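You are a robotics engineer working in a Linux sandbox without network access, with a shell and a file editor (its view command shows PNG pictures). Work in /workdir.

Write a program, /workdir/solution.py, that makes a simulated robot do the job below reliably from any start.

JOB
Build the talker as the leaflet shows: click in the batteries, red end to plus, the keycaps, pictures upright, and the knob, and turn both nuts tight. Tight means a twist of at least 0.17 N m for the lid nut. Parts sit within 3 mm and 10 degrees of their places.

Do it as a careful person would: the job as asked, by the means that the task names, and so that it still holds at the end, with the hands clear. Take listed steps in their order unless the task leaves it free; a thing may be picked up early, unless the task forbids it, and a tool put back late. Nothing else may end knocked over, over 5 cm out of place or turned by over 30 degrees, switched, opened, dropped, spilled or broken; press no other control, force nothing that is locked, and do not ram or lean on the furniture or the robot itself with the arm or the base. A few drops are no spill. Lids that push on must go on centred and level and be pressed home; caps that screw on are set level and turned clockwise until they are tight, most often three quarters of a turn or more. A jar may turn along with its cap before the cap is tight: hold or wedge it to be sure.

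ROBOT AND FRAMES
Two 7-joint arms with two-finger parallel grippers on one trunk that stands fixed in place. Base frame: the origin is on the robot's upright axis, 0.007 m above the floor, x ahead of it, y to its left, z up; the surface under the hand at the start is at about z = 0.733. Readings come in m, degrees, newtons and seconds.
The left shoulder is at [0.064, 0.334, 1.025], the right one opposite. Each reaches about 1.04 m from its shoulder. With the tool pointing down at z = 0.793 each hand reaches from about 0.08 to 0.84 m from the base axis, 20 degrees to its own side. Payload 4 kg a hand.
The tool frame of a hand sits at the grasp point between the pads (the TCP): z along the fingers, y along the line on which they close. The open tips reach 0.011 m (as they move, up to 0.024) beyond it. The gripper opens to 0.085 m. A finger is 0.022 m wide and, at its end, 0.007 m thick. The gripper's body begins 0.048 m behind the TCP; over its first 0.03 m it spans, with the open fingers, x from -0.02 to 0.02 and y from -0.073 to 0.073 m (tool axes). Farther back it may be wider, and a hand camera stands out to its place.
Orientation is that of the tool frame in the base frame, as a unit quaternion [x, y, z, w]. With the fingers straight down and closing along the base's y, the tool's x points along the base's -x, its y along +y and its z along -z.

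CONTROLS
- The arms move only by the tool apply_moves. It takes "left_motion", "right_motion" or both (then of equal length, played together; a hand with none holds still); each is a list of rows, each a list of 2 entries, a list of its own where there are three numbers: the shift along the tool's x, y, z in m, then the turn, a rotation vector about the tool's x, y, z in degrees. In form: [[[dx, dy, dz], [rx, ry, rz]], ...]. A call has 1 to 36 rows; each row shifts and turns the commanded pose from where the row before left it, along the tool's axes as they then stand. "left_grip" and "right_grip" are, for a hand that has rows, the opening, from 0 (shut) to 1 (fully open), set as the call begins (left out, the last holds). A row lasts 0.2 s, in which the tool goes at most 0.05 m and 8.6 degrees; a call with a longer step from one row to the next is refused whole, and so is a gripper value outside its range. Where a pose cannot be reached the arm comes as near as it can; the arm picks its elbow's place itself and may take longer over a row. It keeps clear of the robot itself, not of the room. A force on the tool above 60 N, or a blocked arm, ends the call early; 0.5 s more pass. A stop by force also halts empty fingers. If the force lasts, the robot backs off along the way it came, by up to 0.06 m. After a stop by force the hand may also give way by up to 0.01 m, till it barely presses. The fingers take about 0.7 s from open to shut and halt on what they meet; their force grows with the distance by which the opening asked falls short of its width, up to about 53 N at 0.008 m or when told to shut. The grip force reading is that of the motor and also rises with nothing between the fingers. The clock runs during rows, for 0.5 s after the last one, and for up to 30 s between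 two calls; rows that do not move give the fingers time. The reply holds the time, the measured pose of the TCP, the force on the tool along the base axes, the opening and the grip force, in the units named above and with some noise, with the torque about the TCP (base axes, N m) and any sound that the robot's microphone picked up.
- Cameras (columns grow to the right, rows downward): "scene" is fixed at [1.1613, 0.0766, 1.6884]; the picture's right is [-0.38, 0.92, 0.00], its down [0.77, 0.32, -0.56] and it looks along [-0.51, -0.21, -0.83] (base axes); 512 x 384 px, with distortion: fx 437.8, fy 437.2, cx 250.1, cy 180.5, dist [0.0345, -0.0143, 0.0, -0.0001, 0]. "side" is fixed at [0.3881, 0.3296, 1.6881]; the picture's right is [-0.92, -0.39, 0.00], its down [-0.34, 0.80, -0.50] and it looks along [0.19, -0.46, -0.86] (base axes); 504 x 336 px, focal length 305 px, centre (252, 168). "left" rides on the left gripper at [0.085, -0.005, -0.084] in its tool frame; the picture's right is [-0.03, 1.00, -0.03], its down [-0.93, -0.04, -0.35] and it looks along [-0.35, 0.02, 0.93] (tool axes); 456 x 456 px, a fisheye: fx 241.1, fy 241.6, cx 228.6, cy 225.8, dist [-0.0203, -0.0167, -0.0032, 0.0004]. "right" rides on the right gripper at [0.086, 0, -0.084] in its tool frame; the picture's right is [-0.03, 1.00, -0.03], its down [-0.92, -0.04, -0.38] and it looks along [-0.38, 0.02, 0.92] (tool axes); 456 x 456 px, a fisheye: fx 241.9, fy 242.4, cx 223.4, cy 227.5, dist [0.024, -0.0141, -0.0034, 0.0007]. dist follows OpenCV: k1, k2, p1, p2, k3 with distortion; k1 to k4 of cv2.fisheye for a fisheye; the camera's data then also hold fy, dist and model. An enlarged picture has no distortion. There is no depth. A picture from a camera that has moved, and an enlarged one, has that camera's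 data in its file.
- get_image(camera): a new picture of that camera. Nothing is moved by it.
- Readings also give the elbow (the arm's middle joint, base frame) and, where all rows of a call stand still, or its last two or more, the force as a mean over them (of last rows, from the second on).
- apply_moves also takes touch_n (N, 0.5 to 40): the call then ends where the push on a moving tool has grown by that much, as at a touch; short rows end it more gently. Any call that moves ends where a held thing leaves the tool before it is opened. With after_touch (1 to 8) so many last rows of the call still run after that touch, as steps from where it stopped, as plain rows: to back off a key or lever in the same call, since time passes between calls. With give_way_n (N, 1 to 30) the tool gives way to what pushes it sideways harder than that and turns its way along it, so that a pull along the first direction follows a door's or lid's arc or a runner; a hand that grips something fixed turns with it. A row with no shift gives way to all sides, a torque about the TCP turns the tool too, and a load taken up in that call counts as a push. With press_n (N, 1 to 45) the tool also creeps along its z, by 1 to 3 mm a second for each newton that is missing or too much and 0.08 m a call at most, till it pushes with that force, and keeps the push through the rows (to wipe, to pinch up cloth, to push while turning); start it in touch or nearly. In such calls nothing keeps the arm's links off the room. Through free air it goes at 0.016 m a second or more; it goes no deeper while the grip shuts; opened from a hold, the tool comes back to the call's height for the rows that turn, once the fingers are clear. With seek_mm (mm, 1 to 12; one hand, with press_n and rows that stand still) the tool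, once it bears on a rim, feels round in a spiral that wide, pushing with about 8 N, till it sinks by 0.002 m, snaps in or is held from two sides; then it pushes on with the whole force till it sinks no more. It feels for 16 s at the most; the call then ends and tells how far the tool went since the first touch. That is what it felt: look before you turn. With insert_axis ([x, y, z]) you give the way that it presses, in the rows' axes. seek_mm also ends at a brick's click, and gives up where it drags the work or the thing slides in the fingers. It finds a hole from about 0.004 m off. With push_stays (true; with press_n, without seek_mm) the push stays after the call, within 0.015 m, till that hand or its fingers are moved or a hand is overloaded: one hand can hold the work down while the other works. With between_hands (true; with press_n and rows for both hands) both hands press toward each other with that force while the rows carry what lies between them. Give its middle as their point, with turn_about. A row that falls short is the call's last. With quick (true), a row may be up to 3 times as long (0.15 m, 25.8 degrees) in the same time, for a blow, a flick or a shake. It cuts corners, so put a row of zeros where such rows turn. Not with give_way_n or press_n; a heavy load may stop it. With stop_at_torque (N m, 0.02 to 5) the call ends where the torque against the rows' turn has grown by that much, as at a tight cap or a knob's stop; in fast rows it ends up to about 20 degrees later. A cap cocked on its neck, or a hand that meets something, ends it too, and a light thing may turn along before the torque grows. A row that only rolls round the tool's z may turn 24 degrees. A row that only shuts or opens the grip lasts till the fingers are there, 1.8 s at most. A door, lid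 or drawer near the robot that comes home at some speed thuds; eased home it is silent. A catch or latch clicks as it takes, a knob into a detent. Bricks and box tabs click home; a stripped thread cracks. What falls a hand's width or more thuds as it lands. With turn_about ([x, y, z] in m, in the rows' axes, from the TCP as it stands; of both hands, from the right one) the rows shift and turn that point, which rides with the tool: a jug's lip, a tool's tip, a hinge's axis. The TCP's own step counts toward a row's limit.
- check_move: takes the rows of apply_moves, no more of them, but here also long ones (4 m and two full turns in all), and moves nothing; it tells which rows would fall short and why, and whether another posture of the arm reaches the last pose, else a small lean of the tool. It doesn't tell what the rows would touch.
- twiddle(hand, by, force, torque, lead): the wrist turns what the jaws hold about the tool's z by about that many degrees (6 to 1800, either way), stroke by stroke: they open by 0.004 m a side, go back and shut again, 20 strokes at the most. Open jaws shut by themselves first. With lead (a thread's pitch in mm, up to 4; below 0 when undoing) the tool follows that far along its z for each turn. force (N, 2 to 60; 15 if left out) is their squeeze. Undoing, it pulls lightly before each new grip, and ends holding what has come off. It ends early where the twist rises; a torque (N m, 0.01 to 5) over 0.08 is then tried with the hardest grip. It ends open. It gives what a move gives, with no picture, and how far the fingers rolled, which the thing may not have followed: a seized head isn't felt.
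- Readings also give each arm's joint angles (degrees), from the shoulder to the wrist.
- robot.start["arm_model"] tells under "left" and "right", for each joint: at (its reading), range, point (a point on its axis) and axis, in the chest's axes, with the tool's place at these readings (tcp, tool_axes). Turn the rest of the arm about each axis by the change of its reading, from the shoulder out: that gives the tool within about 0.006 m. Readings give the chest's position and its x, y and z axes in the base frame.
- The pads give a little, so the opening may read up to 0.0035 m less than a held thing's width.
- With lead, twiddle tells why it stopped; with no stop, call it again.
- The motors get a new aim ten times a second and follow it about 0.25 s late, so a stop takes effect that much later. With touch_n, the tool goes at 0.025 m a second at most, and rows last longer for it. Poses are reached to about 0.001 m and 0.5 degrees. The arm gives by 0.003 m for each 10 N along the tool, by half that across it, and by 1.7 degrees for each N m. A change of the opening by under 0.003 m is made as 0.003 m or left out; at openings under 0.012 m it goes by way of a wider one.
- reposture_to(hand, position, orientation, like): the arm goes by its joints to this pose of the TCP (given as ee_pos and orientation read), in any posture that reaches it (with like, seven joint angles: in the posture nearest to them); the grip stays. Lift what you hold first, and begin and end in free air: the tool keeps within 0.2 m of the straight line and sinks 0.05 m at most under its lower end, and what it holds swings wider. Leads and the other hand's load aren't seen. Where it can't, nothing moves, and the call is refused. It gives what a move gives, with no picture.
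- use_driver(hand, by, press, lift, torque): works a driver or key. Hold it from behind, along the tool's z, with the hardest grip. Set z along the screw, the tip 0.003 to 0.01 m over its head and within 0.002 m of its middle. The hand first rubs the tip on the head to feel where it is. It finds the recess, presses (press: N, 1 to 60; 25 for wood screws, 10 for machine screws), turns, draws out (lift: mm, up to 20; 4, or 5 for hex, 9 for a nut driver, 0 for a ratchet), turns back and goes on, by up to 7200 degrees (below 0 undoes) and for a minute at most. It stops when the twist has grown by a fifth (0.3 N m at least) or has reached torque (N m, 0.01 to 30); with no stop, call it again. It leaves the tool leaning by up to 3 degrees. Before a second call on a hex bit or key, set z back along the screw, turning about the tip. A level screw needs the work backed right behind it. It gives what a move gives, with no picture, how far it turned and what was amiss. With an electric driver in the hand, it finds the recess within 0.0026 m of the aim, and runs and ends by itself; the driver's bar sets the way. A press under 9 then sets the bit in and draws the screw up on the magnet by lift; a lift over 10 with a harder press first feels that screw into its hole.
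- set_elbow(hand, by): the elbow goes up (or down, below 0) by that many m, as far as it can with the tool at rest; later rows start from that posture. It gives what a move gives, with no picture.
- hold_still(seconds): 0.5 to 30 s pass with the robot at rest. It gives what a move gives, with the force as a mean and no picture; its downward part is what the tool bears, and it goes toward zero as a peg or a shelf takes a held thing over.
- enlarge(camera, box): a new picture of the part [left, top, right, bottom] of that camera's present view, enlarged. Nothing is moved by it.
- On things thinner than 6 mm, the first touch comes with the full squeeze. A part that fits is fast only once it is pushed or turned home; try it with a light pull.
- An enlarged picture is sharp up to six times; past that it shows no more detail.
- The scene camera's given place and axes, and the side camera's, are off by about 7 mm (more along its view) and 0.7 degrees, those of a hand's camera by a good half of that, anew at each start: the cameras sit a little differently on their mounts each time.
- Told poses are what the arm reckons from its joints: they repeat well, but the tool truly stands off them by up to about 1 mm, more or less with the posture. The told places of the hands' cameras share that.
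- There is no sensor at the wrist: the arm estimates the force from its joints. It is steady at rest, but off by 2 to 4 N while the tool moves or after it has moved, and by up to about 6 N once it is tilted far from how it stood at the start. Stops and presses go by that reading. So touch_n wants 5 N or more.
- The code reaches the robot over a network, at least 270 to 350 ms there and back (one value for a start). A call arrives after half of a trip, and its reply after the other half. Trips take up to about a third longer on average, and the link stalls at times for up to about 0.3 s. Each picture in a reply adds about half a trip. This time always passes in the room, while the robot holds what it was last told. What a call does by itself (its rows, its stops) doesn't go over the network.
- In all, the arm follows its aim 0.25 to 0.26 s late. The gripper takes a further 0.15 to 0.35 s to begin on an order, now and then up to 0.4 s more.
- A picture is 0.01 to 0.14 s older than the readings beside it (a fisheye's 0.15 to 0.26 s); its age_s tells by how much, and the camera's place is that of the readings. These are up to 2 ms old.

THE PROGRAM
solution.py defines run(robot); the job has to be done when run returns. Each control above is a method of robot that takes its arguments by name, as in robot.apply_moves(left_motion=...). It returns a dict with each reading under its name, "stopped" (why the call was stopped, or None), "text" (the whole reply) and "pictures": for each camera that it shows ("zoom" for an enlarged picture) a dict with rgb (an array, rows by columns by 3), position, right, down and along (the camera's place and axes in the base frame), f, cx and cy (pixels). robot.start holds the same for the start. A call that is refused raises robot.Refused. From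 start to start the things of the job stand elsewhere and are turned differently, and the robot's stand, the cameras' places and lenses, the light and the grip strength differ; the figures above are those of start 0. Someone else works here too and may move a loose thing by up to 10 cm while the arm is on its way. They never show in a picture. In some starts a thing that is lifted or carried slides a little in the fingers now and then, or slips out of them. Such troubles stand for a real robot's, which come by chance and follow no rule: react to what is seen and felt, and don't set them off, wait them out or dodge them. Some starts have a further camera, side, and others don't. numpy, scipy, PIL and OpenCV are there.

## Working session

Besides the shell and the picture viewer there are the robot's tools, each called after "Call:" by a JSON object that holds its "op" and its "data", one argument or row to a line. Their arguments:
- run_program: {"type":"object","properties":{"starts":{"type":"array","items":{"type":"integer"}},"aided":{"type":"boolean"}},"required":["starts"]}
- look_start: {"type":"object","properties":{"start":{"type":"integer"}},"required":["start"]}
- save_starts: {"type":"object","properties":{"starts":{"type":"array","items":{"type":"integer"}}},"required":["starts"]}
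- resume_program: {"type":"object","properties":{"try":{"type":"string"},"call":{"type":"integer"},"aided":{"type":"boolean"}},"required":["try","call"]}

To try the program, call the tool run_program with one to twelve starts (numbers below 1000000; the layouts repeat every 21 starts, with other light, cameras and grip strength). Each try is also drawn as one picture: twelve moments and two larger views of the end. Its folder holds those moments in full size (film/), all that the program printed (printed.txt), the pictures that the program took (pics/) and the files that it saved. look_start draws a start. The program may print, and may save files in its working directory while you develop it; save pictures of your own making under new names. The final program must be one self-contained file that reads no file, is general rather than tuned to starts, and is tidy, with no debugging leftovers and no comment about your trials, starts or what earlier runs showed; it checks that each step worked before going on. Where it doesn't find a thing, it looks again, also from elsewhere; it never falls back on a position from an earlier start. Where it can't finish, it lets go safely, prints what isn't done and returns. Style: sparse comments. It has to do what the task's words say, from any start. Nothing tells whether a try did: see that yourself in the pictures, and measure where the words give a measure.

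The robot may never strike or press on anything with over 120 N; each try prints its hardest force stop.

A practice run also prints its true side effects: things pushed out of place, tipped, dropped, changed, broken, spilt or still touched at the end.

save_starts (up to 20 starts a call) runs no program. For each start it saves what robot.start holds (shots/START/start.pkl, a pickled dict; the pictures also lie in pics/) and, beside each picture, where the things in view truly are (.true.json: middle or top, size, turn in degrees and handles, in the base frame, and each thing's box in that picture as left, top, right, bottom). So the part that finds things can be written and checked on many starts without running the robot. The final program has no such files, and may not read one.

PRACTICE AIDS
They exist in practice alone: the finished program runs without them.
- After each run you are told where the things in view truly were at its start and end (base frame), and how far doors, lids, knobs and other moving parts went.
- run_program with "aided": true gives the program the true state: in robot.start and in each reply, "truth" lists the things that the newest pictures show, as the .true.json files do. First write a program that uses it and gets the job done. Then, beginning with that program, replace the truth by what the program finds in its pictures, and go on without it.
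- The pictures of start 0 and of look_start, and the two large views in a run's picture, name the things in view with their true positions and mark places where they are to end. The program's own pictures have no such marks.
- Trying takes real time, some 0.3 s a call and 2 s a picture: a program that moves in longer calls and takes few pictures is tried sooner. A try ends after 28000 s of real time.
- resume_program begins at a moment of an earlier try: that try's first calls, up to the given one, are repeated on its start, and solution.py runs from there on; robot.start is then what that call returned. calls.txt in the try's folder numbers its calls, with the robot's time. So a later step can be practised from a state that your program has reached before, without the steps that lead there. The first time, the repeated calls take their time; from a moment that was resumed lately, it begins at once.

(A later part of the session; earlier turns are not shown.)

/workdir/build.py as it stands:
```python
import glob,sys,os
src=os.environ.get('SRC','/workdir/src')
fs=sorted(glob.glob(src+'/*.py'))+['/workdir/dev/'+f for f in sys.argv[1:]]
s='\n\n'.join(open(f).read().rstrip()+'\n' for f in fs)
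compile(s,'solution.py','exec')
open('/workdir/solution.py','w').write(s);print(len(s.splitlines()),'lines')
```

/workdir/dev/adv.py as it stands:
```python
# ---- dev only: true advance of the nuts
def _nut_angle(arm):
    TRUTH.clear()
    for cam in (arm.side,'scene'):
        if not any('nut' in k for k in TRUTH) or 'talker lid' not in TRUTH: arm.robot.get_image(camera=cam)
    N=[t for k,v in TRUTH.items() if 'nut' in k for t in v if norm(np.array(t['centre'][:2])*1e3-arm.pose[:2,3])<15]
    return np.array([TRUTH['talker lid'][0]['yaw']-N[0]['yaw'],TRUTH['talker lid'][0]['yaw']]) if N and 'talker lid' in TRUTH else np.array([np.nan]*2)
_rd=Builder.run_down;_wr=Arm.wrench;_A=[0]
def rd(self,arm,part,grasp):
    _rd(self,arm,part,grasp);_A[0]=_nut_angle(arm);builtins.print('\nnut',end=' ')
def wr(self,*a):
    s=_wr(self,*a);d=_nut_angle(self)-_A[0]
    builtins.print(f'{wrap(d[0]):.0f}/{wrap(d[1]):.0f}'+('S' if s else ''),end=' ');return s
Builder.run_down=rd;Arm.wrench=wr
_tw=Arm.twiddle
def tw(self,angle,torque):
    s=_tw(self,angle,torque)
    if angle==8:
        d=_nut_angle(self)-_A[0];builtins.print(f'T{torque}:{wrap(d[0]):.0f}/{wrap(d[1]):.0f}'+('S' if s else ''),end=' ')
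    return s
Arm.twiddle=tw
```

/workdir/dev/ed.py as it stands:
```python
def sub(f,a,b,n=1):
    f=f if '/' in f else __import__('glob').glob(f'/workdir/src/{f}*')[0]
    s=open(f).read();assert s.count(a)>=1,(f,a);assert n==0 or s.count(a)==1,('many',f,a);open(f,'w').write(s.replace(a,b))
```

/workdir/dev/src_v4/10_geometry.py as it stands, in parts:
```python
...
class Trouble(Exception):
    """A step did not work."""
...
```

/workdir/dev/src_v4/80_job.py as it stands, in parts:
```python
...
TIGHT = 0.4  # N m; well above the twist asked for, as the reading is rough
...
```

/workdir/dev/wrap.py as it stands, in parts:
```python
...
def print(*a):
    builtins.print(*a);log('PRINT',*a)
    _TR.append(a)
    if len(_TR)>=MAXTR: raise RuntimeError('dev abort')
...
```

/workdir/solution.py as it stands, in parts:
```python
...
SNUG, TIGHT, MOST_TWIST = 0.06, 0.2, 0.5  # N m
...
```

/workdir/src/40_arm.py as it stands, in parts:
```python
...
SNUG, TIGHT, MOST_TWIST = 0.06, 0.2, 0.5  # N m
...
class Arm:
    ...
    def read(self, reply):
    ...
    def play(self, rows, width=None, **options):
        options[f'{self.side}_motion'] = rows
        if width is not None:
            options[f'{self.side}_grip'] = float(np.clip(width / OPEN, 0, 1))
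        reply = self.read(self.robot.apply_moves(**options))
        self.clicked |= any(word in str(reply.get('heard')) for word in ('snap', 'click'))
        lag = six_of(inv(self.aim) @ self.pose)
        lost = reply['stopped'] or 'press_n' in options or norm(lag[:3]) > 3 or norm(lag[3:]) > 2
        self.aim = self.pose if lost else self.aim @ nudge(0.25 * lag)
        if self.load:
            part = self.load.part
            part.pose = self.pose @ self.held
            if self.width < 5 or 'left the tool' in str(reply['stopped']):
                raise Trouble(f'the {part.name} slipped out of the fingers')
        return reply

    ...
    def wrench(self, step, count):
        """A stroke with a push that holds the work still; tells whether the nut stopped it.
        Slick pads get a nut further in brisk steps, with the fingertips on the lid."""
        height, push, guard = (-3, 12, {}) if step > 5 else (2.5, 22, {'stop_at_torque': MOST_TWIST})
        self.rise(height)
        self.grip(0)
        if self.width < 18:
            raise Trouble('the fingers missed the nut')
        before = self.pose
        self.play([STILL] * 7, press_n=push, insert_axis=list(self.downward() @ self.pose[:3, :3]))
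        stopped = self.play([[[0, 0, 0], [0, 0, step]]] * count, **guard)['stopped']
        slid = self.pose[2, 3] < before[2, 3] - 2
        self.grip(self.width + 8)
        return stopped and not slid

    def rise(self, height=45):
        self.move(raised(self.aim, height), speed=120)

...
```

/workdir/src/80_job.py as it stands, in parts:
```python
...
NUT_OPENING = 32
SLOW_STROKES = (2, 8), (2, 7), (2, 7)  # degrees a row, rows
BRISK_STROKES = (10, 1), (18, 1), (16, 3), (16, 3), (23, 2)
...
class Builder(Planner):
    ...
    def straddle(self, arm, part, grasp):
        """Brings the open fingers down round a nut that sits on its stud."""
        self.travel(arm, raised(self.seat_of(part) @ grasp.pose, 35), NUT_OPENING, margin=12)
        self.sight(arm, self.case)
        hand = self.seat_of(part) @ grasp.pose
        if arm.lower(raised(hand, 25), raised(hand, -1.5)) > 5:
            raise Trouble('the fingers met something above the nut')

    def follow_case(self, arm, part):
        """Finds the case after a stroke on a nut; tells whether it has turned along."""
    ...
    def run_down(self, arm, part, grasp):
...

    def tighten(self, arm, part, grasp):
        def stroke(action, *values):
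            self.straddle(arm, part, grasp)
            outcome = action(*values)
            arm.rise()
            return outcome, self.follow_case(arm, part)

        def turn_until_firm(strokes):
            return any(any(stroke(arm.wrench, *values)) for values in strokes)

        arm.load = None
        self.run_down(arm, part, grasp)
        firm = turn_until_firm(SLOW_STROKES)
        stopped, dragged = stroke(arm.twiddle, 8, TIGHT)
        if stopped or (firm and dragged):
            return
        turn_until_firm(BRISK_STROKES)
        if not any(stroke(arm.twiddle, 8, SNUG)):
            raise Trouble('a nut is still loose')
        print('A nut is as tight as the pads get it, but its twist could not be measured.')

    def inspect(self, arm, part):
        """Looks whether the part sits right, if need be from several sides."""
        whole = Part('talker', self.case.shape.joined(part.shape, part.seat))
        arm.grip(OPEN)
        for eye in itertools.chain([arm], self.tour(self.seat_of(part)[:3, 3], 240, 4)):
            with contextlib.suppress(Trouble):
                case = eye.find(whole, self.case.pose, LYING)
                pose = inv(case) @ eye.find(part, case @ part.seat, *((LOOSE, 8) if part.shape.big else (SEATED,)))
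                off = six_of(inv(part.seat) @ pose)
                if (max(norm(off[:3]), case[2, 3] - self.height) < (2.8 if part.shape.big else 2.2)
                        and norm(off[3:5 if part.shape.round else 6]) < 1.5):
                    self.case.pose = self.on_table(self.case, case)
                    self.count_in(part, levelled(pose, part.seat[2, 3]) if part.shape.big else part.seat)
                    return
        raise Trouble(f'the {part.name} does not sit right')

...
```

```bash
cd /workdir/dev; python3 - <<'EOF'
from ed import sub
s=open('/workdir/src/80_job.py').read()
sub('80','SLOW_STROKES = (2, 8), (2, 7), (2, 7)','SLOW_STROKES = (2, 8), (2, 5), (2, 5)')
sub('40','(-3, 12, {})','(-3, 15, {})')
sub('80',s[s.index('    def tighten('):s.index('    def inspect(')],'''    def tighten(self, arm, part, grasp):
        def turn(action, strokes):
            for stroke in strokes:
                self.straddle(arm, part, grasp)
                stopped = action(*stroke)
                arm.rise()
                if self.follow_case(arm, part):
                    return 'dragged'
                if stopped:
                    return 'stopped'
            return None

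        arm.load = None
        self.run_down(arm, part, grasp)
        if (turn(arm.wrench, SLOW_STROKES) or turn(arm.twiddle, [(8, TIGHT)] * 3) == 'stopped'
                or turn(arm.wrench, BRISK_STROKES)):
            return
        if not turn(arm.twiddle, [(8, SNUG)]):
            raise Trouble('a nut is still loose')
        print('A nut is as tight as the pads get it; they slip before its twist can be measured.')

''')
EOF
cd ..; python3 build.py dbg.py wrap.py adv.py; sed -n '/def run_down/,/def inspect/p' src/80_job.py
```

```text
1893 lines
    def run_down(self, arm, part, grasp):
        for _ in range(60):
            stroke = 10 if part.wound >= FREE_THREAD else STROKE
            stopped = arm.twiddle(stroke, SNUG)
            part.wound += stroke
            firm = self.follow_case(arm, part) or stopped
            arm.go(raised(self.seat_of(part) @ grasp.pose, -1.5), width=NUT_OPENING, rest=0)
            if firm:
                return
        raise Trouble('a nut does not meet the lid')

    def tighten(self, arm, part, grasp):
        def turn(action, strokes):
            for stroke in strokes:
                self.straddle(arm, part, grasp)
                stopped = action(*stroke)
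                arm.rise()
                if self.follow_case(arm, part):
                    return 'dragged'
                if stopped:
                    return 'stopped'
            return None

        arm.load = None
        self.run_down(arm, part, grasp)
        if (turn(arm.wrench, SLOW_STROKES) or turn(arm.twiddle, [(8, TIGHT)] * 3) == 'stopped'
                or turn(arm.wrench, BRISK_STROKES)):
            return
        if not turn(arm.twiddle, [(8, SNUG)]):
            raise Trouble('a nut is still loose')
        print('A nut is as tight as the pads get it; they slip before its twist can be measured.')

    def inspect(self, arm, part):
```

Call:
{"op": "run_program", "data": {
  "starts": [11,19,9,6,12,16],
  "aided": true
}}

```text
start 11: the program ran to its end; ended at 1388 s after 551 calls; force stops 0; side effects: none; picture: runs/084_start11/film.png
truly, at the start (base frame, m): talker case middle [0.708, -0.071, 0.763], turned -90.0 degrees; speaker middle [0.84, -0.136, 0.752], turned -94.0 degrees; switch board middle [0.76, -0.471, 0.752], turned -159.0 degrees; talker lid middle [0.867, 0.31, 0.761], turned 71.0 degrees; battery middle [0.632, -0.214, 0.749], turned -173.0 degrees; battery middle [0.696, -0.244, 0.749], turned 15.0 degrees; more keycap middle [0.707, 0.367, 0.75], turned -5.0 degrees; drink keycap middle [0.479, -0.475, 0.75], turned -23.0 degrees; eat keycap middle [0.668, 0.182, 0.75], turned -102.0 degrees; yes keycap middle [0.618, -0.376, 0.75], turned 28.0 degrees; no keycap middle [0.542, -0.112, 0.75], turned -62.0 degrees; help keycap middle [0.538, -0.344, 0.75], turned -91.0 degrees; lid nut middle [0.684, -0.386, 0.748], turned -145.0 degrees; lid nut middle [0.519, -0.406, 0.748], turned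 173.0 degrees; volume knob middle [0.749, 0.159, 0.751], turned 97.0 degrees; battery rest middle [0.546, -0.2, 0.746], turned -86.0 degrees
truly, at the end (base frame, m): talker case middle [0.643, -0.046, 0.763], turned -66.0 degrees; speaker middle [0.664, 0.05, 0.758], turned -22.0 degrees; switch board middle [0.616, -0.058, 0.763], turned -66.0 degrees; talker lid middle [0.642, -0.046, 0.774], turned -66.0 degrees; battery middle [0.708, -0.049, 0.759], turned -66.0 degrees; battery middle [0.685, 0.002, 0.759], turned -65.0 degrees; more keycap middle [0.616, 0.002, 0.774], turned -66.0 degrees; drink keycap middle [0.638, -0.048, 0.774], turned -66.0 degrees; eat keycap middle [0.66, -0.097, 0.774], turned -66.0 degrees; yes keycap middle [0.571, -0.018, 0.774], turned -65.0 degrees; no keycap middle [0.593, -0.068, 0.774], turned -67.0 degrees; help keycap middle [0.615, -0.117, 0.774], turned -66.0 degrees; lid nut middle [0.594, 0.035, 0.781], turned 159.0 degrees; lid nut middle [0.67, -0.137, 0.781], turned 127.0 degrees; volume knob middle [0.728, -0.095, 0.784], turned 83.0 degrees; battery rest middle [0.546, -0.2, 0.746], turned -86.0 degrees
Trying again: the fingers missed the board

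nut 17/1 25/1 26/1S 
nut 15/0 23/0 25/1S The talker is built.

start 19: the program ran to its end; ended at 1571 s after 616 calls; force stops 0; side effects: none; picture: runs/084_start19/film.png
truly, at the start (base frame, m): talker case middle [0.756, -0.019, 0.769], turned 178.0 degrees; speaker middle [0.543, 0.468, 0.758], turned 156.0 degrees; switch board middle [0.853, -0.304, 0.757], turned -78.0 degrees; talker lid middle [0.741, 0.262, 0.766], turned -177.0 degrees; battery middle [0.549, 0.012, 0.754], turned 156.0 degrees; battery middle [0.605, 0.047, 0.754], turned 77.0 degrees; more keycap middle [0.632, -0.321, 0.755], turned -145.0 degrees; drink keycap middle [0.597, -0.074, 0.755], turned 112.0 degrees; eat keycap middle [0.69, -0.4, 0.755], turned 14.0 degrees; yes keycap middle [0.562, -0.284, 0.755], turned 88.0 degrees; no keycap middle [0.552, 0.331, 0.755], turned 102.0 degrees; help keycap middle [0.576, -0.409, 0.755], turned 156.0 degrees; lid nut middle [0.556, -0.034, 0.753], turned 147.0 degrees; lid nut middle [0.72, -0.199, 0.753], turned -11.0 degrees; volume knob middle [0.575, 0.283, 0.756], turned -135.0 degrees; battery rest middle [0.639, -0.206, 0.751], turned 114.0 degrees
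truly, at the end (base frame, m): talker case middle [0.653, 0.099, 0.769], turned -158.0 degrees; speaker middle [0.748, 0.074, 0.764], turned 39.0 degrees; switch board middle [0.642, 0.127, 0.769], turned -159.0 degrees; talker lid middle [0.652, 0.099, 0.78], turned -158.0 degrees; battery middle [0.699, 0.055, 0.764], turned -159.0 degrees; battery middle [0.647, 0.034, 0.764], turned -158.0 degrees; more keycap middle [0.701, 0.123, 0.779], turned -159.0 degrees; drink keycap middle [0.651, 0.103, 0.779], turned -159.0 degrees; eat keycap middle [0.6, 0.084, 0.779], turned -159.0 degrees; yes keycap middle [0.683, 0.169, 0.779], turned -159.0 degrees; no keycap middle [0.632, 0.15, 0.779], turned -159.0 degrees; help keycap middle [0.582, 0.13, 0.779], turned -158.0 degrees; lid nut middle [0.736, 0.145, 0.786], turned -145.0 degrees; lid nut middle [0.561, 0.076, 0.786], turned 7.0 degrees; volume knob middle [0.599, 0.016, 0.79], turned -160.0 degrees; battery rest middle [0.639, -0.206, 0.751], turned 114.0 degrees
Trying again: the speaker slipped out of the fingers
Trying again: the speaker is not where it was expected

nut 16/0 18/0S 
nut 16/0 24/0 28/0S The talker is built.

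start 9: the program ran to its end; ended at 1625 s after 688 calls; force stops 0; side effects: none; picture: runs/084_start9/film.png
truly, at the start (base frame, m): talker case middle [0.698, 0.161, 0.768], turned -94.0 degrees; speaker middle [0.526, 0.577, 0.757], turned 114.0 degrees; switch board middle [0.881, -0.101, 0.756], turned -80.0 degrees; talker lid middle [0.644, 0.411, 0.766], turned -179.0 degrees; battery middle [0.566, 0.036, 0.754], turned -33.0 degrees; battery middle [0.711, -0.114, 0.754], turned 176.0 degrees; more keycap middle [0.592, -0.141, 0.755], turned -2.0 degrees; drink keycap middle [0.478, 0.506, 0.755], turned -78.0 degrees; eat keycap middle [0.676, 0.006, 0.755], turned -67.0 degrees; yes keycap middle [0.706, -0.295, 0.755], turned 97.0 degrees; no keycap middle [0.597, 0.604, 0.755], turned -133.0 degrees; help keycap middle [0.524, 0.205, 0.755], turned 108.0 degrees; lid nut middle [0.633, -0.235, 0.753], turned 141.0 degrees; lid nut middle [0.51, 0.32, 0.753], turned 139.0 degrees; volume knob middle [0.774, -0.065, 0.755], turned -158.0 degrees; battery rest middle [0.613, -0.043, 0.751], turned -77.0 degrees
truly, at the end (base frame, m): talker case middle [0.696, 0.161, 0.768], turned -94.0 degrees; speaker middle [0.758, 0.237, 0.763], turned 20.0 degrees; switch board middle [0.666, 0.163, 0.768], turned -94.0 degrees; talker lid middle [0.696, 0.161, 0.779], turned -93.0 degrees; battery middle [0.755, 0.184, 0.764], turned -94.0 degrees; battery middle [0.752, 0.128, 0.764], turned -93.0 degrees; more keycap middle [0.694, 0.215, 0.779], turned -93.0 degrees; drink keycap middle [0.691, 0.161, 0.779], turned -93.0 degrees; eat keycap middle [0.688, 0.107, 0.779], turned -94.0 degrees; yes keycap middle [0.644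, 0.218, 0.779], turned -93.0 degrees; no keycap middle [0.641, 0.164, 0.779], turned -93.0 degrees; help keycap middle [0.638, 0.11, 0.779], turned -93.0 degrees; lid nut middle [0.69, 0.256, 0.786], turned 91.0 degrees; lid nut middle [0.678, 0.068, 0.786], turned 50.0 degrees; volume knob middle [0.749, 0.078, 0.789], turned -154.0 degrees; battery rest middle [0.613, -0.043, 0.751], turned -77.0 degrees

nut 8/0 10/0 11/0 T0.2:11/0 T0.2:11/0 T0.2:11/0 11/0 16/0 23/0 24/0 27/0 T0.06:27/0S A nut is as tight as the pads get it; they slip before its twist can be measured.

nut 8/0 9/0 9/0 T0.2:14/0 T0.2:14/0 T0.2:14/0 16/0 21/0 27/0 27/0 28/0 T0.06:28/0S A nut is as tight as the pads get it; they slip before its twist can be measured.
The talker is built.

start 6: the program ran to its end; ended at 1482 s after 587 calls; force stops 0; side effects: none; picture: runs/084_start6/film.png
truly, at the start (base frame, m): talker case middle [0.679, -0.132, 0.76], turned -93.0 degrees; speaker middle [0.848, -0.114, 0.749], turned -20.0 degrees; switch board middle [0.635, -0.443, 0.748], turned -90.0 degrees; talker lid middle [0.814, 0.109, 0.757], turned 155.0 degrees; battery middle [0.451, -0.374, 0.745], turned 172.0 degrees; battery middle [0.537, -0.025, 0.745], turned 10.0 degrees; more keycap middle [0.783, -0.305, 0.746], turned -2.0 degrees; drink keycap middle [0.503, -0.574, 0.746], turned 138.0 degrees; eat keycap middle [0.582, 0.068, 0.746], turned -148.0 degrees; yes keycap middle [0.712, 0.343, 0.746], turned -50.0 degrees; no keycap middle [0.639, -0.576, 0.746], turned 142.0 degrees; help keycap middle [0.597, 0.242, 0.746], turned 76.0 degrees; lid nut middle [0.777, -0.422, 0.744], turned 25.0 degrees; lid nut middle [0.455, -0.297, 0.744], turned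 -155.0 degrees; volume knob middle [0.515, -0.385, 0.747], turned 175.0 degrees; battery rest middle [0.529, -0.261, 0.742], turned -60.0 degrees
truly, at the end (base frame, m): talker case middle [0.676, -0.137, 0.76], turned -95.0 degrees; speaker middle [0.74, -0.063, 0.755], turned 29.0 degrees; switch board middle [0.646, -0.134, 0.76], turned -95.0 degrees; talker lid middle [0.676, -0.137, 0.77], turned -95.0 degrees; battery middle [0.731, -0.17, 0.755], turned -94.0 degrees; battery middle [0.736, -0.115, 0.755], turned -94.0 degrees; more keycap middle [0.675, -0.083, 0.77], turned -95.0 degrees; drink keycap middle [0.671, -0.137, 0.77], turned -95.0 degrees; eat keycap middle [0.666, -0.19, 0.77], turned -95.0 degrees; yes keycap middle [0.625, -0.079, 0.77], turned -95.0 degrees; no keycap middle [0.621, -0.132, 0.77], turned -94.0 degrees; help keycap middle [0.616, -0.186, 0.77], turned -95.0 degrees; lid nut middle [0.672, -0.042, 0.777], turned 127.0 degrees; lid nut middle [0.656, -0.229, 0.777], turned 176.0 degrees; volume knob middle [0.727, -0.221, 0.78], turned 177.0 degrees; battery rest middle [0.529, -0.261, 0.742], turned -60.0 degrees
Trying again: the no keycap slipped out of the fingers

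nut 6/-1 7/-1 6/-1 T0.2:12/-1S 
nut 9/0 12/0 11/-1 T0.2:15/-1S The talker is built.

start 12: the program ran to its end; ended at 1319 s after 510 calls; force stops 0; side effects: none; picture: runs/084_start12/film.png
truly, at the start (base frame, m): talker case middle [0.691, -0.031, 0.76], turned -100.0 degrees; speaker middle [0.657, -0.293, 0.749], turned -24.0 degrees; switch board middle [0.924, -0.343, 0.748], turned 161.0 degrees; talker lid middle [0.716, 0.286, 0.758], turned -88.0 degrees; battery middle [0.783, -0.195, 0.746], turned 56.0 degrees; battery middle [0.592, -0.402, 0.746], turned 97.0 degrees; more keycap middle [0.511, 0.317, 0.747], turned 84.0 degrees; drink keycap middle [0.522, -0.178, 0.747], turned 12.0 degrees; eat keycap middle [0.561, 0.024, 0.747], turned -94.0 degrees; yes keycap middle [0.563, -0.33, 0.747], turned 152.0 degrees; no keycap middle [0.562, 0.159, 0.747], turned 80.0 degrees; help keycap middle [0.535, -0.053, 0.747], turned -153.0 degrees; lid nut middle [0.722, -0.24, 0.745], turned -115.0 degrees; lid nut middle [0.758, -0.476, 0.745], turned -84.0 degrees; volume knob middle [0.693, 0.432, 0.747], turned 115.0 degrees; battery rest middle [0.617, -0.201, 0.743], turned -71.0 degrees
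truly, at the end (base frame, m): talker case middle [0.689, -0.033, 0.76], turned -101.0 degrees; speaker middle [0.761, 0.034, 0.755], turned 8.0 degrees; switch board middle [0.66, -0.027, 0.76], turned -101.0 degrees; talker lid middle [0.69, -0.033, 0.771], turned -100.0 degrees; battery middle [0.741, -0.072, 0.756], turned -100.0 degrees; battery middle [0.751, -0.017, 0.756], turned -101.0 degrees; more keycap middle [0.694, 0.021, 0.771], turned -101.0 degrees; drink keycap middle [0.684, -0.032, 0.771], turned -100.0 degrees; eat keycap middle [0.674, -0.085, 0.771], turned -100.0 degrees; yes keycap middle [0.645, 0.03, 0.771], turned -100.0 degrees; no keycap middle [0.635, -0.023, 0.771], turned -100.0 degrees; help keycap middle [0.625, -0.076, 0.771], turned -101.0 degrees; lid nut middle [0.66, -0.123, 0.778], turned -20.0 degrees; lid nut middle [0.695, 0.062, 0.778], turned -102.0 degrees; volume knob middle [0.731, -0.122, 0.781], turned 49.0 degrees; battery rest middle [0.617, -0.201, 0.743], turned -71.0 degrees

nut 14/0S 
nut 16/0 18/-1S The talker is built.

start 16: the program ran to its end; ended at 1344 s after 530 calls; force stops 0; side effects: none; picture: runs/084_start16/film.png
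truly, at the start (base frame, m): talker case middle [0.678, -0.185, 0.754], turned -85.0 degrees; speaker middle [0.559, -0.564, 0.743], turned -71.0 degrees; switch board middle [0.853, -0.517, 0.742], turned -41.0 degrees; talker lid middle [0.776, 0.065, 0.752], turned -118.0 degrees; battery middle [0.543, -0.151, 0.74], turned 28.0 degrees; battery middle [0.528, -0.225, 0.74], turned -11.0 degrees; more keycap middle [0.703, -0.355, 0.741], turned -7.0 degrees; drink keycap middle [0.814, -0.203, 0.741], turned -55.0 degrees; eat keycap middle [0.661, -0.475, 0.741], turned 174.0 degrees; yes keycap middle [0.555, 0.284, 0.741], turned -94.0 degrees; no keycap middle [0.572, -0.024, 0.741], turned -90.0 degrees; help keycap middle [0.739, -0.445, 0.741], turned 75.0 degrees; lid nut middle [0.773, -0.321, 0.739], turned 25.0 degrees; lid nut middle [0.621, 0.086, 0.739], turned -6.0 degrees; volume knob middle [0.593, 0.197, 0.741], turned -119.0 degrees; battery rest middle [0.54, -0.312, 0.737], turned -48.0 degrees
truly, at the end (base frame, m): talker case middle [0.679, -0.188, 0.754], turned -85.0 degrees; speaker middle [0.73, -0.104, 0.749], turned 13.0 degrees; switch board middle [0.649, -0.19, 0.754], turned -85.0 degrees; talker lid middle [0.679, -0.188, 0.765], turned -85.0 degrees; battery middle [0.739, -0.212, 0.75], turned -85.0 degrees; battery middle [0.734, -0.156, 0.75], turned -84.0 degrees; more keycap middle [0.669, -0.134, 0.765], turned -84.0 degrees; drink keycap middle [0.674, -0.188, 0.765], turned -84.0 degrees; eat keycap middle [0.679, -0.242, 0.765], turned -85.0 degrees; yes keycap middle [0.619, -0.139, 0.765], turned -84.0 degrees; no keycap middle [0.624, -0.193, 0.765], turned -85.0 degrees; help keycap middle [0.629,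 -0.246, 0.765], turned -85.0 degrees; lid nut middle [0.659, -0.095, 0.772], turned -49.0 degrees; lid nut middle [0.675, -0.283, 0.772], turned -101.0 degrees; volume knob middle [0.743, -0.263, 0.775], turned -145.0 degrees; battery rest middle [0.54, -0.312, 0.737], turned -48.0 degrees

nut 16/0 16/0 17/0 T0.2:19/1S 
nut 13/-1 17/-1 19/-1S The talker is built.
```

```bash
cd /workdir/dev; python3 - <<'EOF'
from ed import sub
sub('40','SNUG, TIGHT, MOST_TWIST = 0.06, 0.2, 0.5  # N m\n','MOST_TWIST = 0.5  # N m; well above the twist asked for, as the reading is rough\n')
sub('80','''SLOW_STROKES = (2, 8), (2, 5), (2, 5)  # degrees a row, rows
BRISK_STROKES = (10, 1), (18, 1), (16, 3), (16, 3), (23, 2)
''','''SNUG = 0.06  # N m
SLOW_STROKES = (2, 8), (2, 5), (2, 5)  # degrees a row, rows
BRISK_STROKES = (10, 1), (18, 1), (16, 3), (16, 3), (23, 2)
MEASURED_STROKES = (8, 0.27), (8, 0.23), (8, 0.2)  # degrees, N m
''')
sub('80','[(8, TIGHT)] * 3','MEASURED_STROKES')
EOF
cd ..; python3 build.py; cp -r src dev/src_v5; awk 'length>118' solution.py | wc -l; python3 - <<'EOF'
import ast,re,collections
s=open('solution.py').read();t=ast.parse(s)
names=[n.name for n in ast.walk(t) if isinstance(n,(ast.FunctionDef,ast.ClassDef))]+[x.id for n in t.body if isinstance(n,ast.Assign) for tg in n.targets for x in ast.walk(tg) if isinstance(x,ast.Name)]
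names+=[a.asname or a.name for n in t.body if isinstance(n,(ast.Import,ast.ImportFrom)) for a in n.names]
names+=[n.attr for n in ast.walk(t) if isinstance(n,ast.Attribute) and isinstance(n.ctx,ast.Store)]
print([n for n in set(names) if len(re.findall(r'\b'+n+r'\b',s))<2])
EOF
grep -n "open(\|pickle\|truth" solution.py
```

```text
1743 lines
1
['run', 'squeeze']
```

Call:
{"op": "run_program", "data": {
  "starts": [104,105,106,107,108,109]
}}

```text
start 104: the program ran to its end; ended at 1478 s after 560 calls; force stops 0; side effects: none; picture: runs/085_start104/film.png
truly, at the start (base frame, m): talker case middle [0.771, -0.061, 0.753], turned 169.0 degrees; speaker middle [0.621, -0.017, 0.742], turned 86.0 degrees; switch board middle [0.806, -0.411, 0.741], turned 4.0 degrees; talker lid middle [0.768, 0.265, 0.751], turned -97.0 degrees; battery middle [0.662, -0.185, 0.739], turned 55.0 degrees; battery middle [0.645, -0.532, 0.739], turned -22.0 degrees; more keycap middle [0.729, -0.21, 0.74], turned -29.0 degrees; drink keycap middle [0.628, -0.358, 0.74], turned -38.0 degrees; eat keycap middle [0.601, 0.175, 0.74], turned -139.0 degrees; yes keycap middle [0.56, -0.288, 0.74], turned -142.0 degrees; no keycap middle [0.569, -0.036, 0.74], turned -156.0 degrees; help keycap middle [0.563, -0.125, 0.74], turned 37.0 degrees; lid nut middle [0.665, -0.261, 0.738], turned -79.0 degrees; lid nut middle [0.575, 0.114, 0.738], turned -159.0 degrees; volume knob middle [0.643, 0.372, 0.74], turned -129.0 degrees; battery rest middle [0.599, -0.209, 0.736], turned -88.0 degrees
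truly, at the end (base frame, m): talker case middle [0.649, 0.121, 0.753], turned 179.0 degrees; speaker middle [0.727, 0.062, 0.748], turned 83.0 degrees; switch board middle [0.65, 0.151, 0.753], turned 179.0 degrees; talker lid middle [0.649, 0.121, 0.764], turned 179.0 degrees; battery middle [0.676, 0.063, 0.749], turned 180.0 degrees; battery middle [0.62, 0.063, 0.749], turned 180.0 degrees; more keycap middle [0.704, 0.126, 0.764], turned 179.0 degrees; drink keycap middle [0.65, 0.126, 0.764], turned 179.0 degrees; eat keycap middle [0.596, 0.127, 0.764], turned 180.0 degrees; yes keycap middle [0.704, 0.176, 0.764], turned 179.0 degrees; no keycap middle [0.65, 0.176, 0.764], turned 179.0 degrees; help keycap middle [0.596, 0.177, 0.764], turned 179.0 degrees; lid nut middle [0.555, 0.134, 0.771], turned -69.0 degrees; lid nut middle [0.743, 0.132, 0.771], turned -125.0 degrees; volume knob middle [0.569, 0.064, 0.774], turned -151.0 degrees; battery rest middle [0.599, -0.209, 0.736], turned -88.0 degrees
Trying again: something lies where the help keycap was to be set down
The talker is built.

start 105: the program ran to its end; ended at 1244 s after 479 calls; force stops 0; side effects: none; picture: runs/085_start105/film.png
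truly, at the start (base frame, m): talker case middle [0.677, -0.195, 0.755], turned -108.0 degrees; speaker middle [0.821, -0.253, 0.744], turned 25.0 degrees; switch board middle [0.802, -0.57, 0.743], turned 164.0 degrees; talker lid middle [0.757, 0.046, 0.752], turned -113.0 degrees; battery middle [0.472, -0.594, 0.74], turned -32.0 degrees; battery middle [0.44, -0.451, 0.74], turned -73.0 degrees; more keycap middle [0.595, -0.458, 0.741], turned 34.0 degrees; drink keycap middle [0.601, -0.643, 0.741], turned -3.0 degrees; eat keycap middle [0.622, 0.123, 0.741], turned -138.0 degrees; yes keycap middle [0.567, -0.557, 0.741], turned 134.0 degrees; no keycap middle [0.531, -0.074, 0.741], turned -60.0 degrees; help keycap middle [0.613, 0.295, 0.741], turned 82.0 degrees; lid nut middle [0.521, -0.163, 0.739], turned -37.0 degrees; lid nut middle [0.765, -0.367, 0.739], turned 1.0 degrees; volume knob middle [0.427, -0.547, 0.742], turned -79.0 degrees; battery rest middle [0.49, -0.366, 0.737], turned -86.0 degrees
truly, at the end (base frame, m): talker case middle [0.672, -0.198, 0.755], turned -108.0 degrees; speaker middle [0.752, -0.141, 0.75], turned 56.0 degrees; switch board middle [0.644, -0.189, 0.755], turned -108.0 degrees; talker lid middle [0.671, -0.199, 0.765], turned -108.0 degrees; battery middle [0.718, -0.244, 0.75], turned -109.0 degrees; battery middle [0.736, -0.191, 0.75], turned -109.0 degrees; more keycap middle [0.684, -0.145, 0.765], turned -108.0 degrees; drink keycap middle [0.667, -0.196, 0.765], turned -108.0 degrees; eat keycap middle [0.651, -0.248, 0.765], turned -108.0 degrees; yes keycap middle [0.637, -0.129, 0.765], turned -108.0 degrees; no keycap middle [0.62, -0.181, 0.765], turned -108.0 degrees; help keycap middle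 [0.603, -0.232, 0.765], turned -109.0 degrees; lid nut middle [0.631, -0.284, 0.772], turned -165.0 degrees; lid nut middle [0.69, -0.105, 0.772], turned 57.0 degrees; volume knob middle [0.702, -0.292, 0.775], turned -49.0 degrees; battery rest middle [0.49, -0.366, 0.737], turned -86.0 degrees
The talker is built.

start 106: the program ran to its end; ended at 2044 s after 768 calls; force stops 0; side effects: none; picture: runs/085_start106/film.png
truly, at the start (base frame, m): talker case middle [0.663, 0.004, 0.77], turned -164.0 degrees; speaker middle [0.533, -0.306, 0.759], turned 58.0 degrees; switch board middle [0.732, -0.218, 0.758], turned 98.0 degrees; talker lid middle [0.766, 0.247, 0.768], turned -92.0 degrees; battery middle [0.866, -0.039, 0.756], turned 91.0 degrees; battery middle [0.617, -0.179, 0.756], turned 12.0 degrees; more keycap middle [0.874, -0.274, 0.757], turned 20.0 degrees; drink keycap middle [0.73, -0.498, 0.757], turned -102.0 degrees; eat keycap middle [0.711, -0.382, 0.757], turned -84.0 degrees; yes keycap middle [0.638, -0.339, 0.757], turned -80.0 degrees; no keycap middle [0.609, 0.348, 0.757], turned 83.0 degrees; help keycap middle [0.822, 0.012, 0.757], turned 15.0 degrees; lid nut middle [0.532, -0.36, 0.755], turned 75.0 degrees; lid nut middle [0.602, 0.226, 0.755], turned -143.0 degrees; volume knob middle [0.625, 0.435, 0.757], turned 29.0 degrees; battery rest middle [0.571, -0.232, 0.753], turned -102.0 degrees
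truly, at the end (base frame, m): talker case middle [0.663, 0.003, 0.77], turned -164.0 degrees; speaker middle [0.755, -0.032, 0.765], turned 57.0 degrees; switch board middle [0.74, -0.139, 0.758], turned 15.0 degrees; talker lid middle [0.766, 0.247, 0.768], turned -92.0 degrees; battery middle [0.704, -0.046, 0.766], turned -164.0 degrees; battery middle [0.65, -0.061, 0.766], turned -164.0 degrees; more keycap middle [0.874, -0.274, 0.757], turned 20.0 degrees; drink keycap middle [0.73, -0.498, 0.757], turned -102.0 degrees; eat keycap middle [0.711, -0.382, 0.757], turned -84.0 degrees; yes keycap middle [0.638, -0.339, 0.757], turned -80.0 degrees; no keycap middle [0.609, 0.348, 0.757], turned 83.0 degrees; help keycap middle [0.822, 0.012, 0.757], turned 15.0 degrees; lid nut middle [0.532, -0.36, 0.755], turned 75.0 degrees; lid nut middle [0.602, 0.226, 0.755], turned -143.0 degrees; volume knob middle [0.625, 0.435, 0.757], turned 29.0 degrees; battery rest middle [0.571, -0.232, 0.753], turned -102.0 degrees
Trying again: the board does not go into its place
Trying again: the board does not go into its place
Trying again: the board does not go into its place
Trying again: the board does not go into its place
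Trying again: the board does not go into its place
Trying again: the board does not go into its place
Trying again: the board does not go into its place
Trying again: the board does not go into its place
Trying again: the board does not go into its place
Trying again: the board does not go into its place
Giving up: ten tries did not do it. Not fitted: board, more keycap, drink keycap, eat keycap, yes keycap, no keycap, help keycap, lid, nut, nut, knob.

start 107: the program ran to its end; ended at 1588 s after 659 calls; force stops 0; side effects: none; picture: runs/085_start107/film.png
truly, at the start (base frame, m): 
truly, at the end (base frame, m): 
Trying again: the more keycap is not where it was expected
Trying again: the more keycap slipped out of the fingers
The talker is built.

start 108: the program ran to its end; ended at 1533 s after 619 calls; force stops 0; side effects: none; picture: runs/085_start108/film.png
truly, at the start (base frame, m): talker case middle [0.672, 0.002, 0.753], turned -92.0 degrees; speaker middle [0.929, -0.204, 0.742], turned -141.0 degrees; switch board middle [0.816, -0.446, 0.741], turned -136.0 degrees; talker lid middle [0.735, 0.251, 0.751], turned -98.0 degrees; battery middle [0.718, -0.23, 0.739], turned -6.0 degrees; battery middle [0.83, 0.023, 0.739], turned 70.0 degrees; more keycap middle [0.77, 0.422, 0.74], turned 68.0 degrees; drink keycap middle [0.627, -0.343, 0.74], turned 42.0 degrees; eat keycap middle [0.624, 0.458, 0.74], turned -106.0 degrees; yes keycap middle [0.658, -0.489, 0.74], turned 157.0 degrees; no keycap middle [0.605, 0.391, 0.74], turned 165.0 degrees; help keycap middle [0.55, -0.221, 0.74], turned 81.0 degrees; lid nut middle [0.577, 0.281, 0.738], turned 113.0 degrees; lid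 nut middle [0.623, -0.412, 0.738], turned 73.0 degrees; volume knob middle [0.852, -0.153, 0.74], turned 43.0 degrees; battery rest middle [0.637, -0.208, 0.735], turned 96.0 degrees
truly, at the end (base frame, m): talker case middle [0.667, 0.001, 0.753], turned -102.0 degrees; speaker middle [0.74, 0.066, 0.748], turned 163.0 degrees; switch board middle [0.638, 0.007, 0.753], turned -102.0 degrees; talker lid middle [0.667, 0.0, 0.764], turned -102.0 degrees; battery middle [0.718, -0.04, 0.749], turned -102.0 degrees; battery middle [0.729, 0.015, 0.749], turned -102.0 degrees; more keycap middle [0.674, 0.054, 0.764], turned -102.0 degrees; drink keycap middle [0.662, 0.001, 0.764], turned -102.0 degrees; eat keycap middle [0.651, -0.051, 0.764], turned -102.0 degrees; yes keycap middle [0.625, 0.065, 0.764], turned -101.0 degrees; no keycap middle [0.613, 0.012, 0.764], turned -102.0 degrees; help keycap middle [0.602, -0.041, 0.764], turned -102.0 degrees; lid nut middle [0.674, 0.095, 0.77], turned 8.0 degrees; lid nut middle [0.636, -0.089, 0.77], turned 176.0 degrees; volume knob middle [0.707, -0.09, 0.774], turned -41.0 degrees; battery rest middle [0.637, -0.208, 0.735], turned 96.0 degrees
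A nut is as tight as the pads get it; they slip before its twist can be measured.
The talker is built.

start 109: the program ran to its end; ended at 1340 s after 515 calls; force stops 0; side effects: none; picture: runs/085_start109/film.png
truly, at the start (base frame, m): talker case middle [0.722, -0.085, 0.767], turned -84.0 degrees; speaker middle [0.57, 0.204, 0.756], turned 50.0 degrees; switch board middle [0.877, -0.355, 0.755], turned 61.0 degrees; talker lid middle [0.765, 0.241, 0.765], turned -106.0 degrees; battery middle [0.562, -0.031, 0.753], turned -90.0 degrees; battery middle [0.856, -0.213, 0.753], turned 120.0 degrees; more keycap middle [0.707, -0.26, 0.754], turned -177.0 degrees; drink keycap middle [0.773, -0.233, 0.754], turned 155.0 degrees; eat keycap middle [0.801, 0.433, 0.754], turned 25.0 degrees; yes keycap middle [0.703, -0.346, 0.754], turned -38.0 degrees; no keycap middle [0.588, -0.37, 0.754], turned -16.0 degrees; help keycap middle [0.742, -0.439, 0.754], turned 107.0 degrees; lid nut middle [0.596, 0.111, 0.752], turned -8.0 degrees; lid nut middle [0.727, -0.54, 0.752], turned -105.0 degrees; volume knob middle [0.554, 0.292, 0.754], turned -71.0 degrees; battery rest middle [0.605, -0.273, 0.75], turned -80.0 degrees
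truly, at the end (base frame, m): talker case middle [0.678, -0.062, 0.767], turned -97.0 degrees; speaker middle [0.745, 0.009, 0.762], turned 27.0 degrees; switch board middle [0.648, -0.057, 0.767], turned -97.0 degrees; talker lid middle [0.677, -0.062, 0.778], turned -97.0 degrees; battery middle [0.731, -0.098, 0.763], turned -98.0 degrees; battery middle [0.739, -0.042, 0.763], turned -97.0 degrees; more keycap middle [0.68, -0.007, 0.778], turned -98.0 degrees; drink keycap middle [0.673, -0.061, 0.778], turned -98.0 degrees; eat keycap middle [0.666, -0.114, 0.778], turned -97.0 degrees; yes keycap middle [0.63, -0.001, 0.778], turned -98.0 degrees; no keycap middle [0.623, -0.054, 0.778], turned -98.0 degrees; help keycap middle [0.616, -0.108, 0.778], turned -98.0 degrees; lid nut middle [0.678, 0.033, 0.785], turned -82.0 degrees; lid nut middle [0.653, -0.153, 0.785], turned -174.0 degrees; volume knob middle [0.725, -0.149, 0.788], turned -158.0 degrees; battery rest middle [0.605, -0.273, 0.75], turned -80.0 degrees
The talker is built.
```

```bash
cd /workdir; ls runs/085_start106 runs/085_start106/film; ls runs/085_start106/pics | wc -l; sed -n 50,135p runs/085_start106/calls.txt | tr '\n' ';' | sed 's/apply_moves/am/g; s/ s / /g'; ls runs/085_start106/pics | grep png | sed -n 40,75p | tr '\n' ' '
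```

```text
runs/085_start106:
calls.txt
film
film.png
pics
printed.txt
solution.py

runs/085_start106/film:
00_0s.png
01_72s.png
02_119s.png
03_205s.png
04_285s.png
05_461s.png
06_615s.png
07_892s.png
08_1233s.png
09_1537s.png
10_1813s.png
11_2044s.png
796
50 118.7 enlarge;51 119.3 enlarge;52 119.9 enlarge;53 120.5 enlarge;54 153.8 am;55 157.4 am;56 157.8 enlarge;57 160.7 am;58 162.4 am;59 163.5 am;60 168.9 am;61 169.4 enlarge;62 172.6 am;63 174.0 am;64 175.5 am;65 181.6 am;66 181.9 enlarge;67 184.9 am;68 187.2 am;69 188.4 am;70 193.4 am;71 193.8 enlarge;72 196.8 am;73 198.4 am;74 199.8 am;75 204.8 am;76 209.8 am;77 210.2 enlarge;78 213.1 am;79 214.9 am;80 216.1 am;81 220.3 am;82 220.8 enlarge;83 222.2 enlarge;84 225.0 am;85 226.5 am;86 227.9 am;87 230.9 am;88 231.2 enlarge;89 234.3 am;90 236.0 am;91 237.2 am;92 240.8 am;93 241.2 enlarge;94 242.8 enlarge;95 246.0 am;96 248.7 am;97 250.4 am;98 251.8 am;99 255.2 am;100 255.6 enlarge;101 258.6 am;102 260.5 am;103 261.5 am;104 266.7 am;105 267.0 enlarge;106 267.9 enlarge;107 270.5 am;108 272.2 am;109 273.6 am;110 275.3 am;111 275.7 enlarge;112 276.4 enlarge;113 280.2 am;114 280.6 enlarge;115 283.7 am;116 285.4 am;117 286.6 am;118 291.2 am;119 291.6 enlarge;120 293.0 enlarge;121 296.1 am;122 298.2 am;123 315.3 am;124 316.8 am;125 318.5 am;126 318.8 enlarge;127 320.1 enlarge;128 323.0 am;129 325.1 am;130 342.2 am;131 343.9 am;132 345.6 am;133 346.0 enlarge;134 347.2 enlarge;135 350.3 am;062_zoom.png 064_zoom.png 065_zoom.png 069_zoom.png 075_zoom.png 081_zoom.png 088_zoom.png 095_zoom.png 101_zoom.png 102_zoom.png 108_zoom.png 114_zoom.png 115_zoom.png 122_zoom.png 127_zoom.png 128_zoom.png 134_zoom.png 135_zoom.png 137_zoom.png 143_zoom.png 144_zoom.png 151_zoom.png 152_zoom.png 159_zoom.png 160_zoom.png 169_zoom.png 174_zoom.png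 177_zoom.png 179_zoom.png 182_right.png 183_zoom.png 184_zoom.png 185_zoom.png 186_zoom.png 187_zoom.png 188_zoom.png 
```

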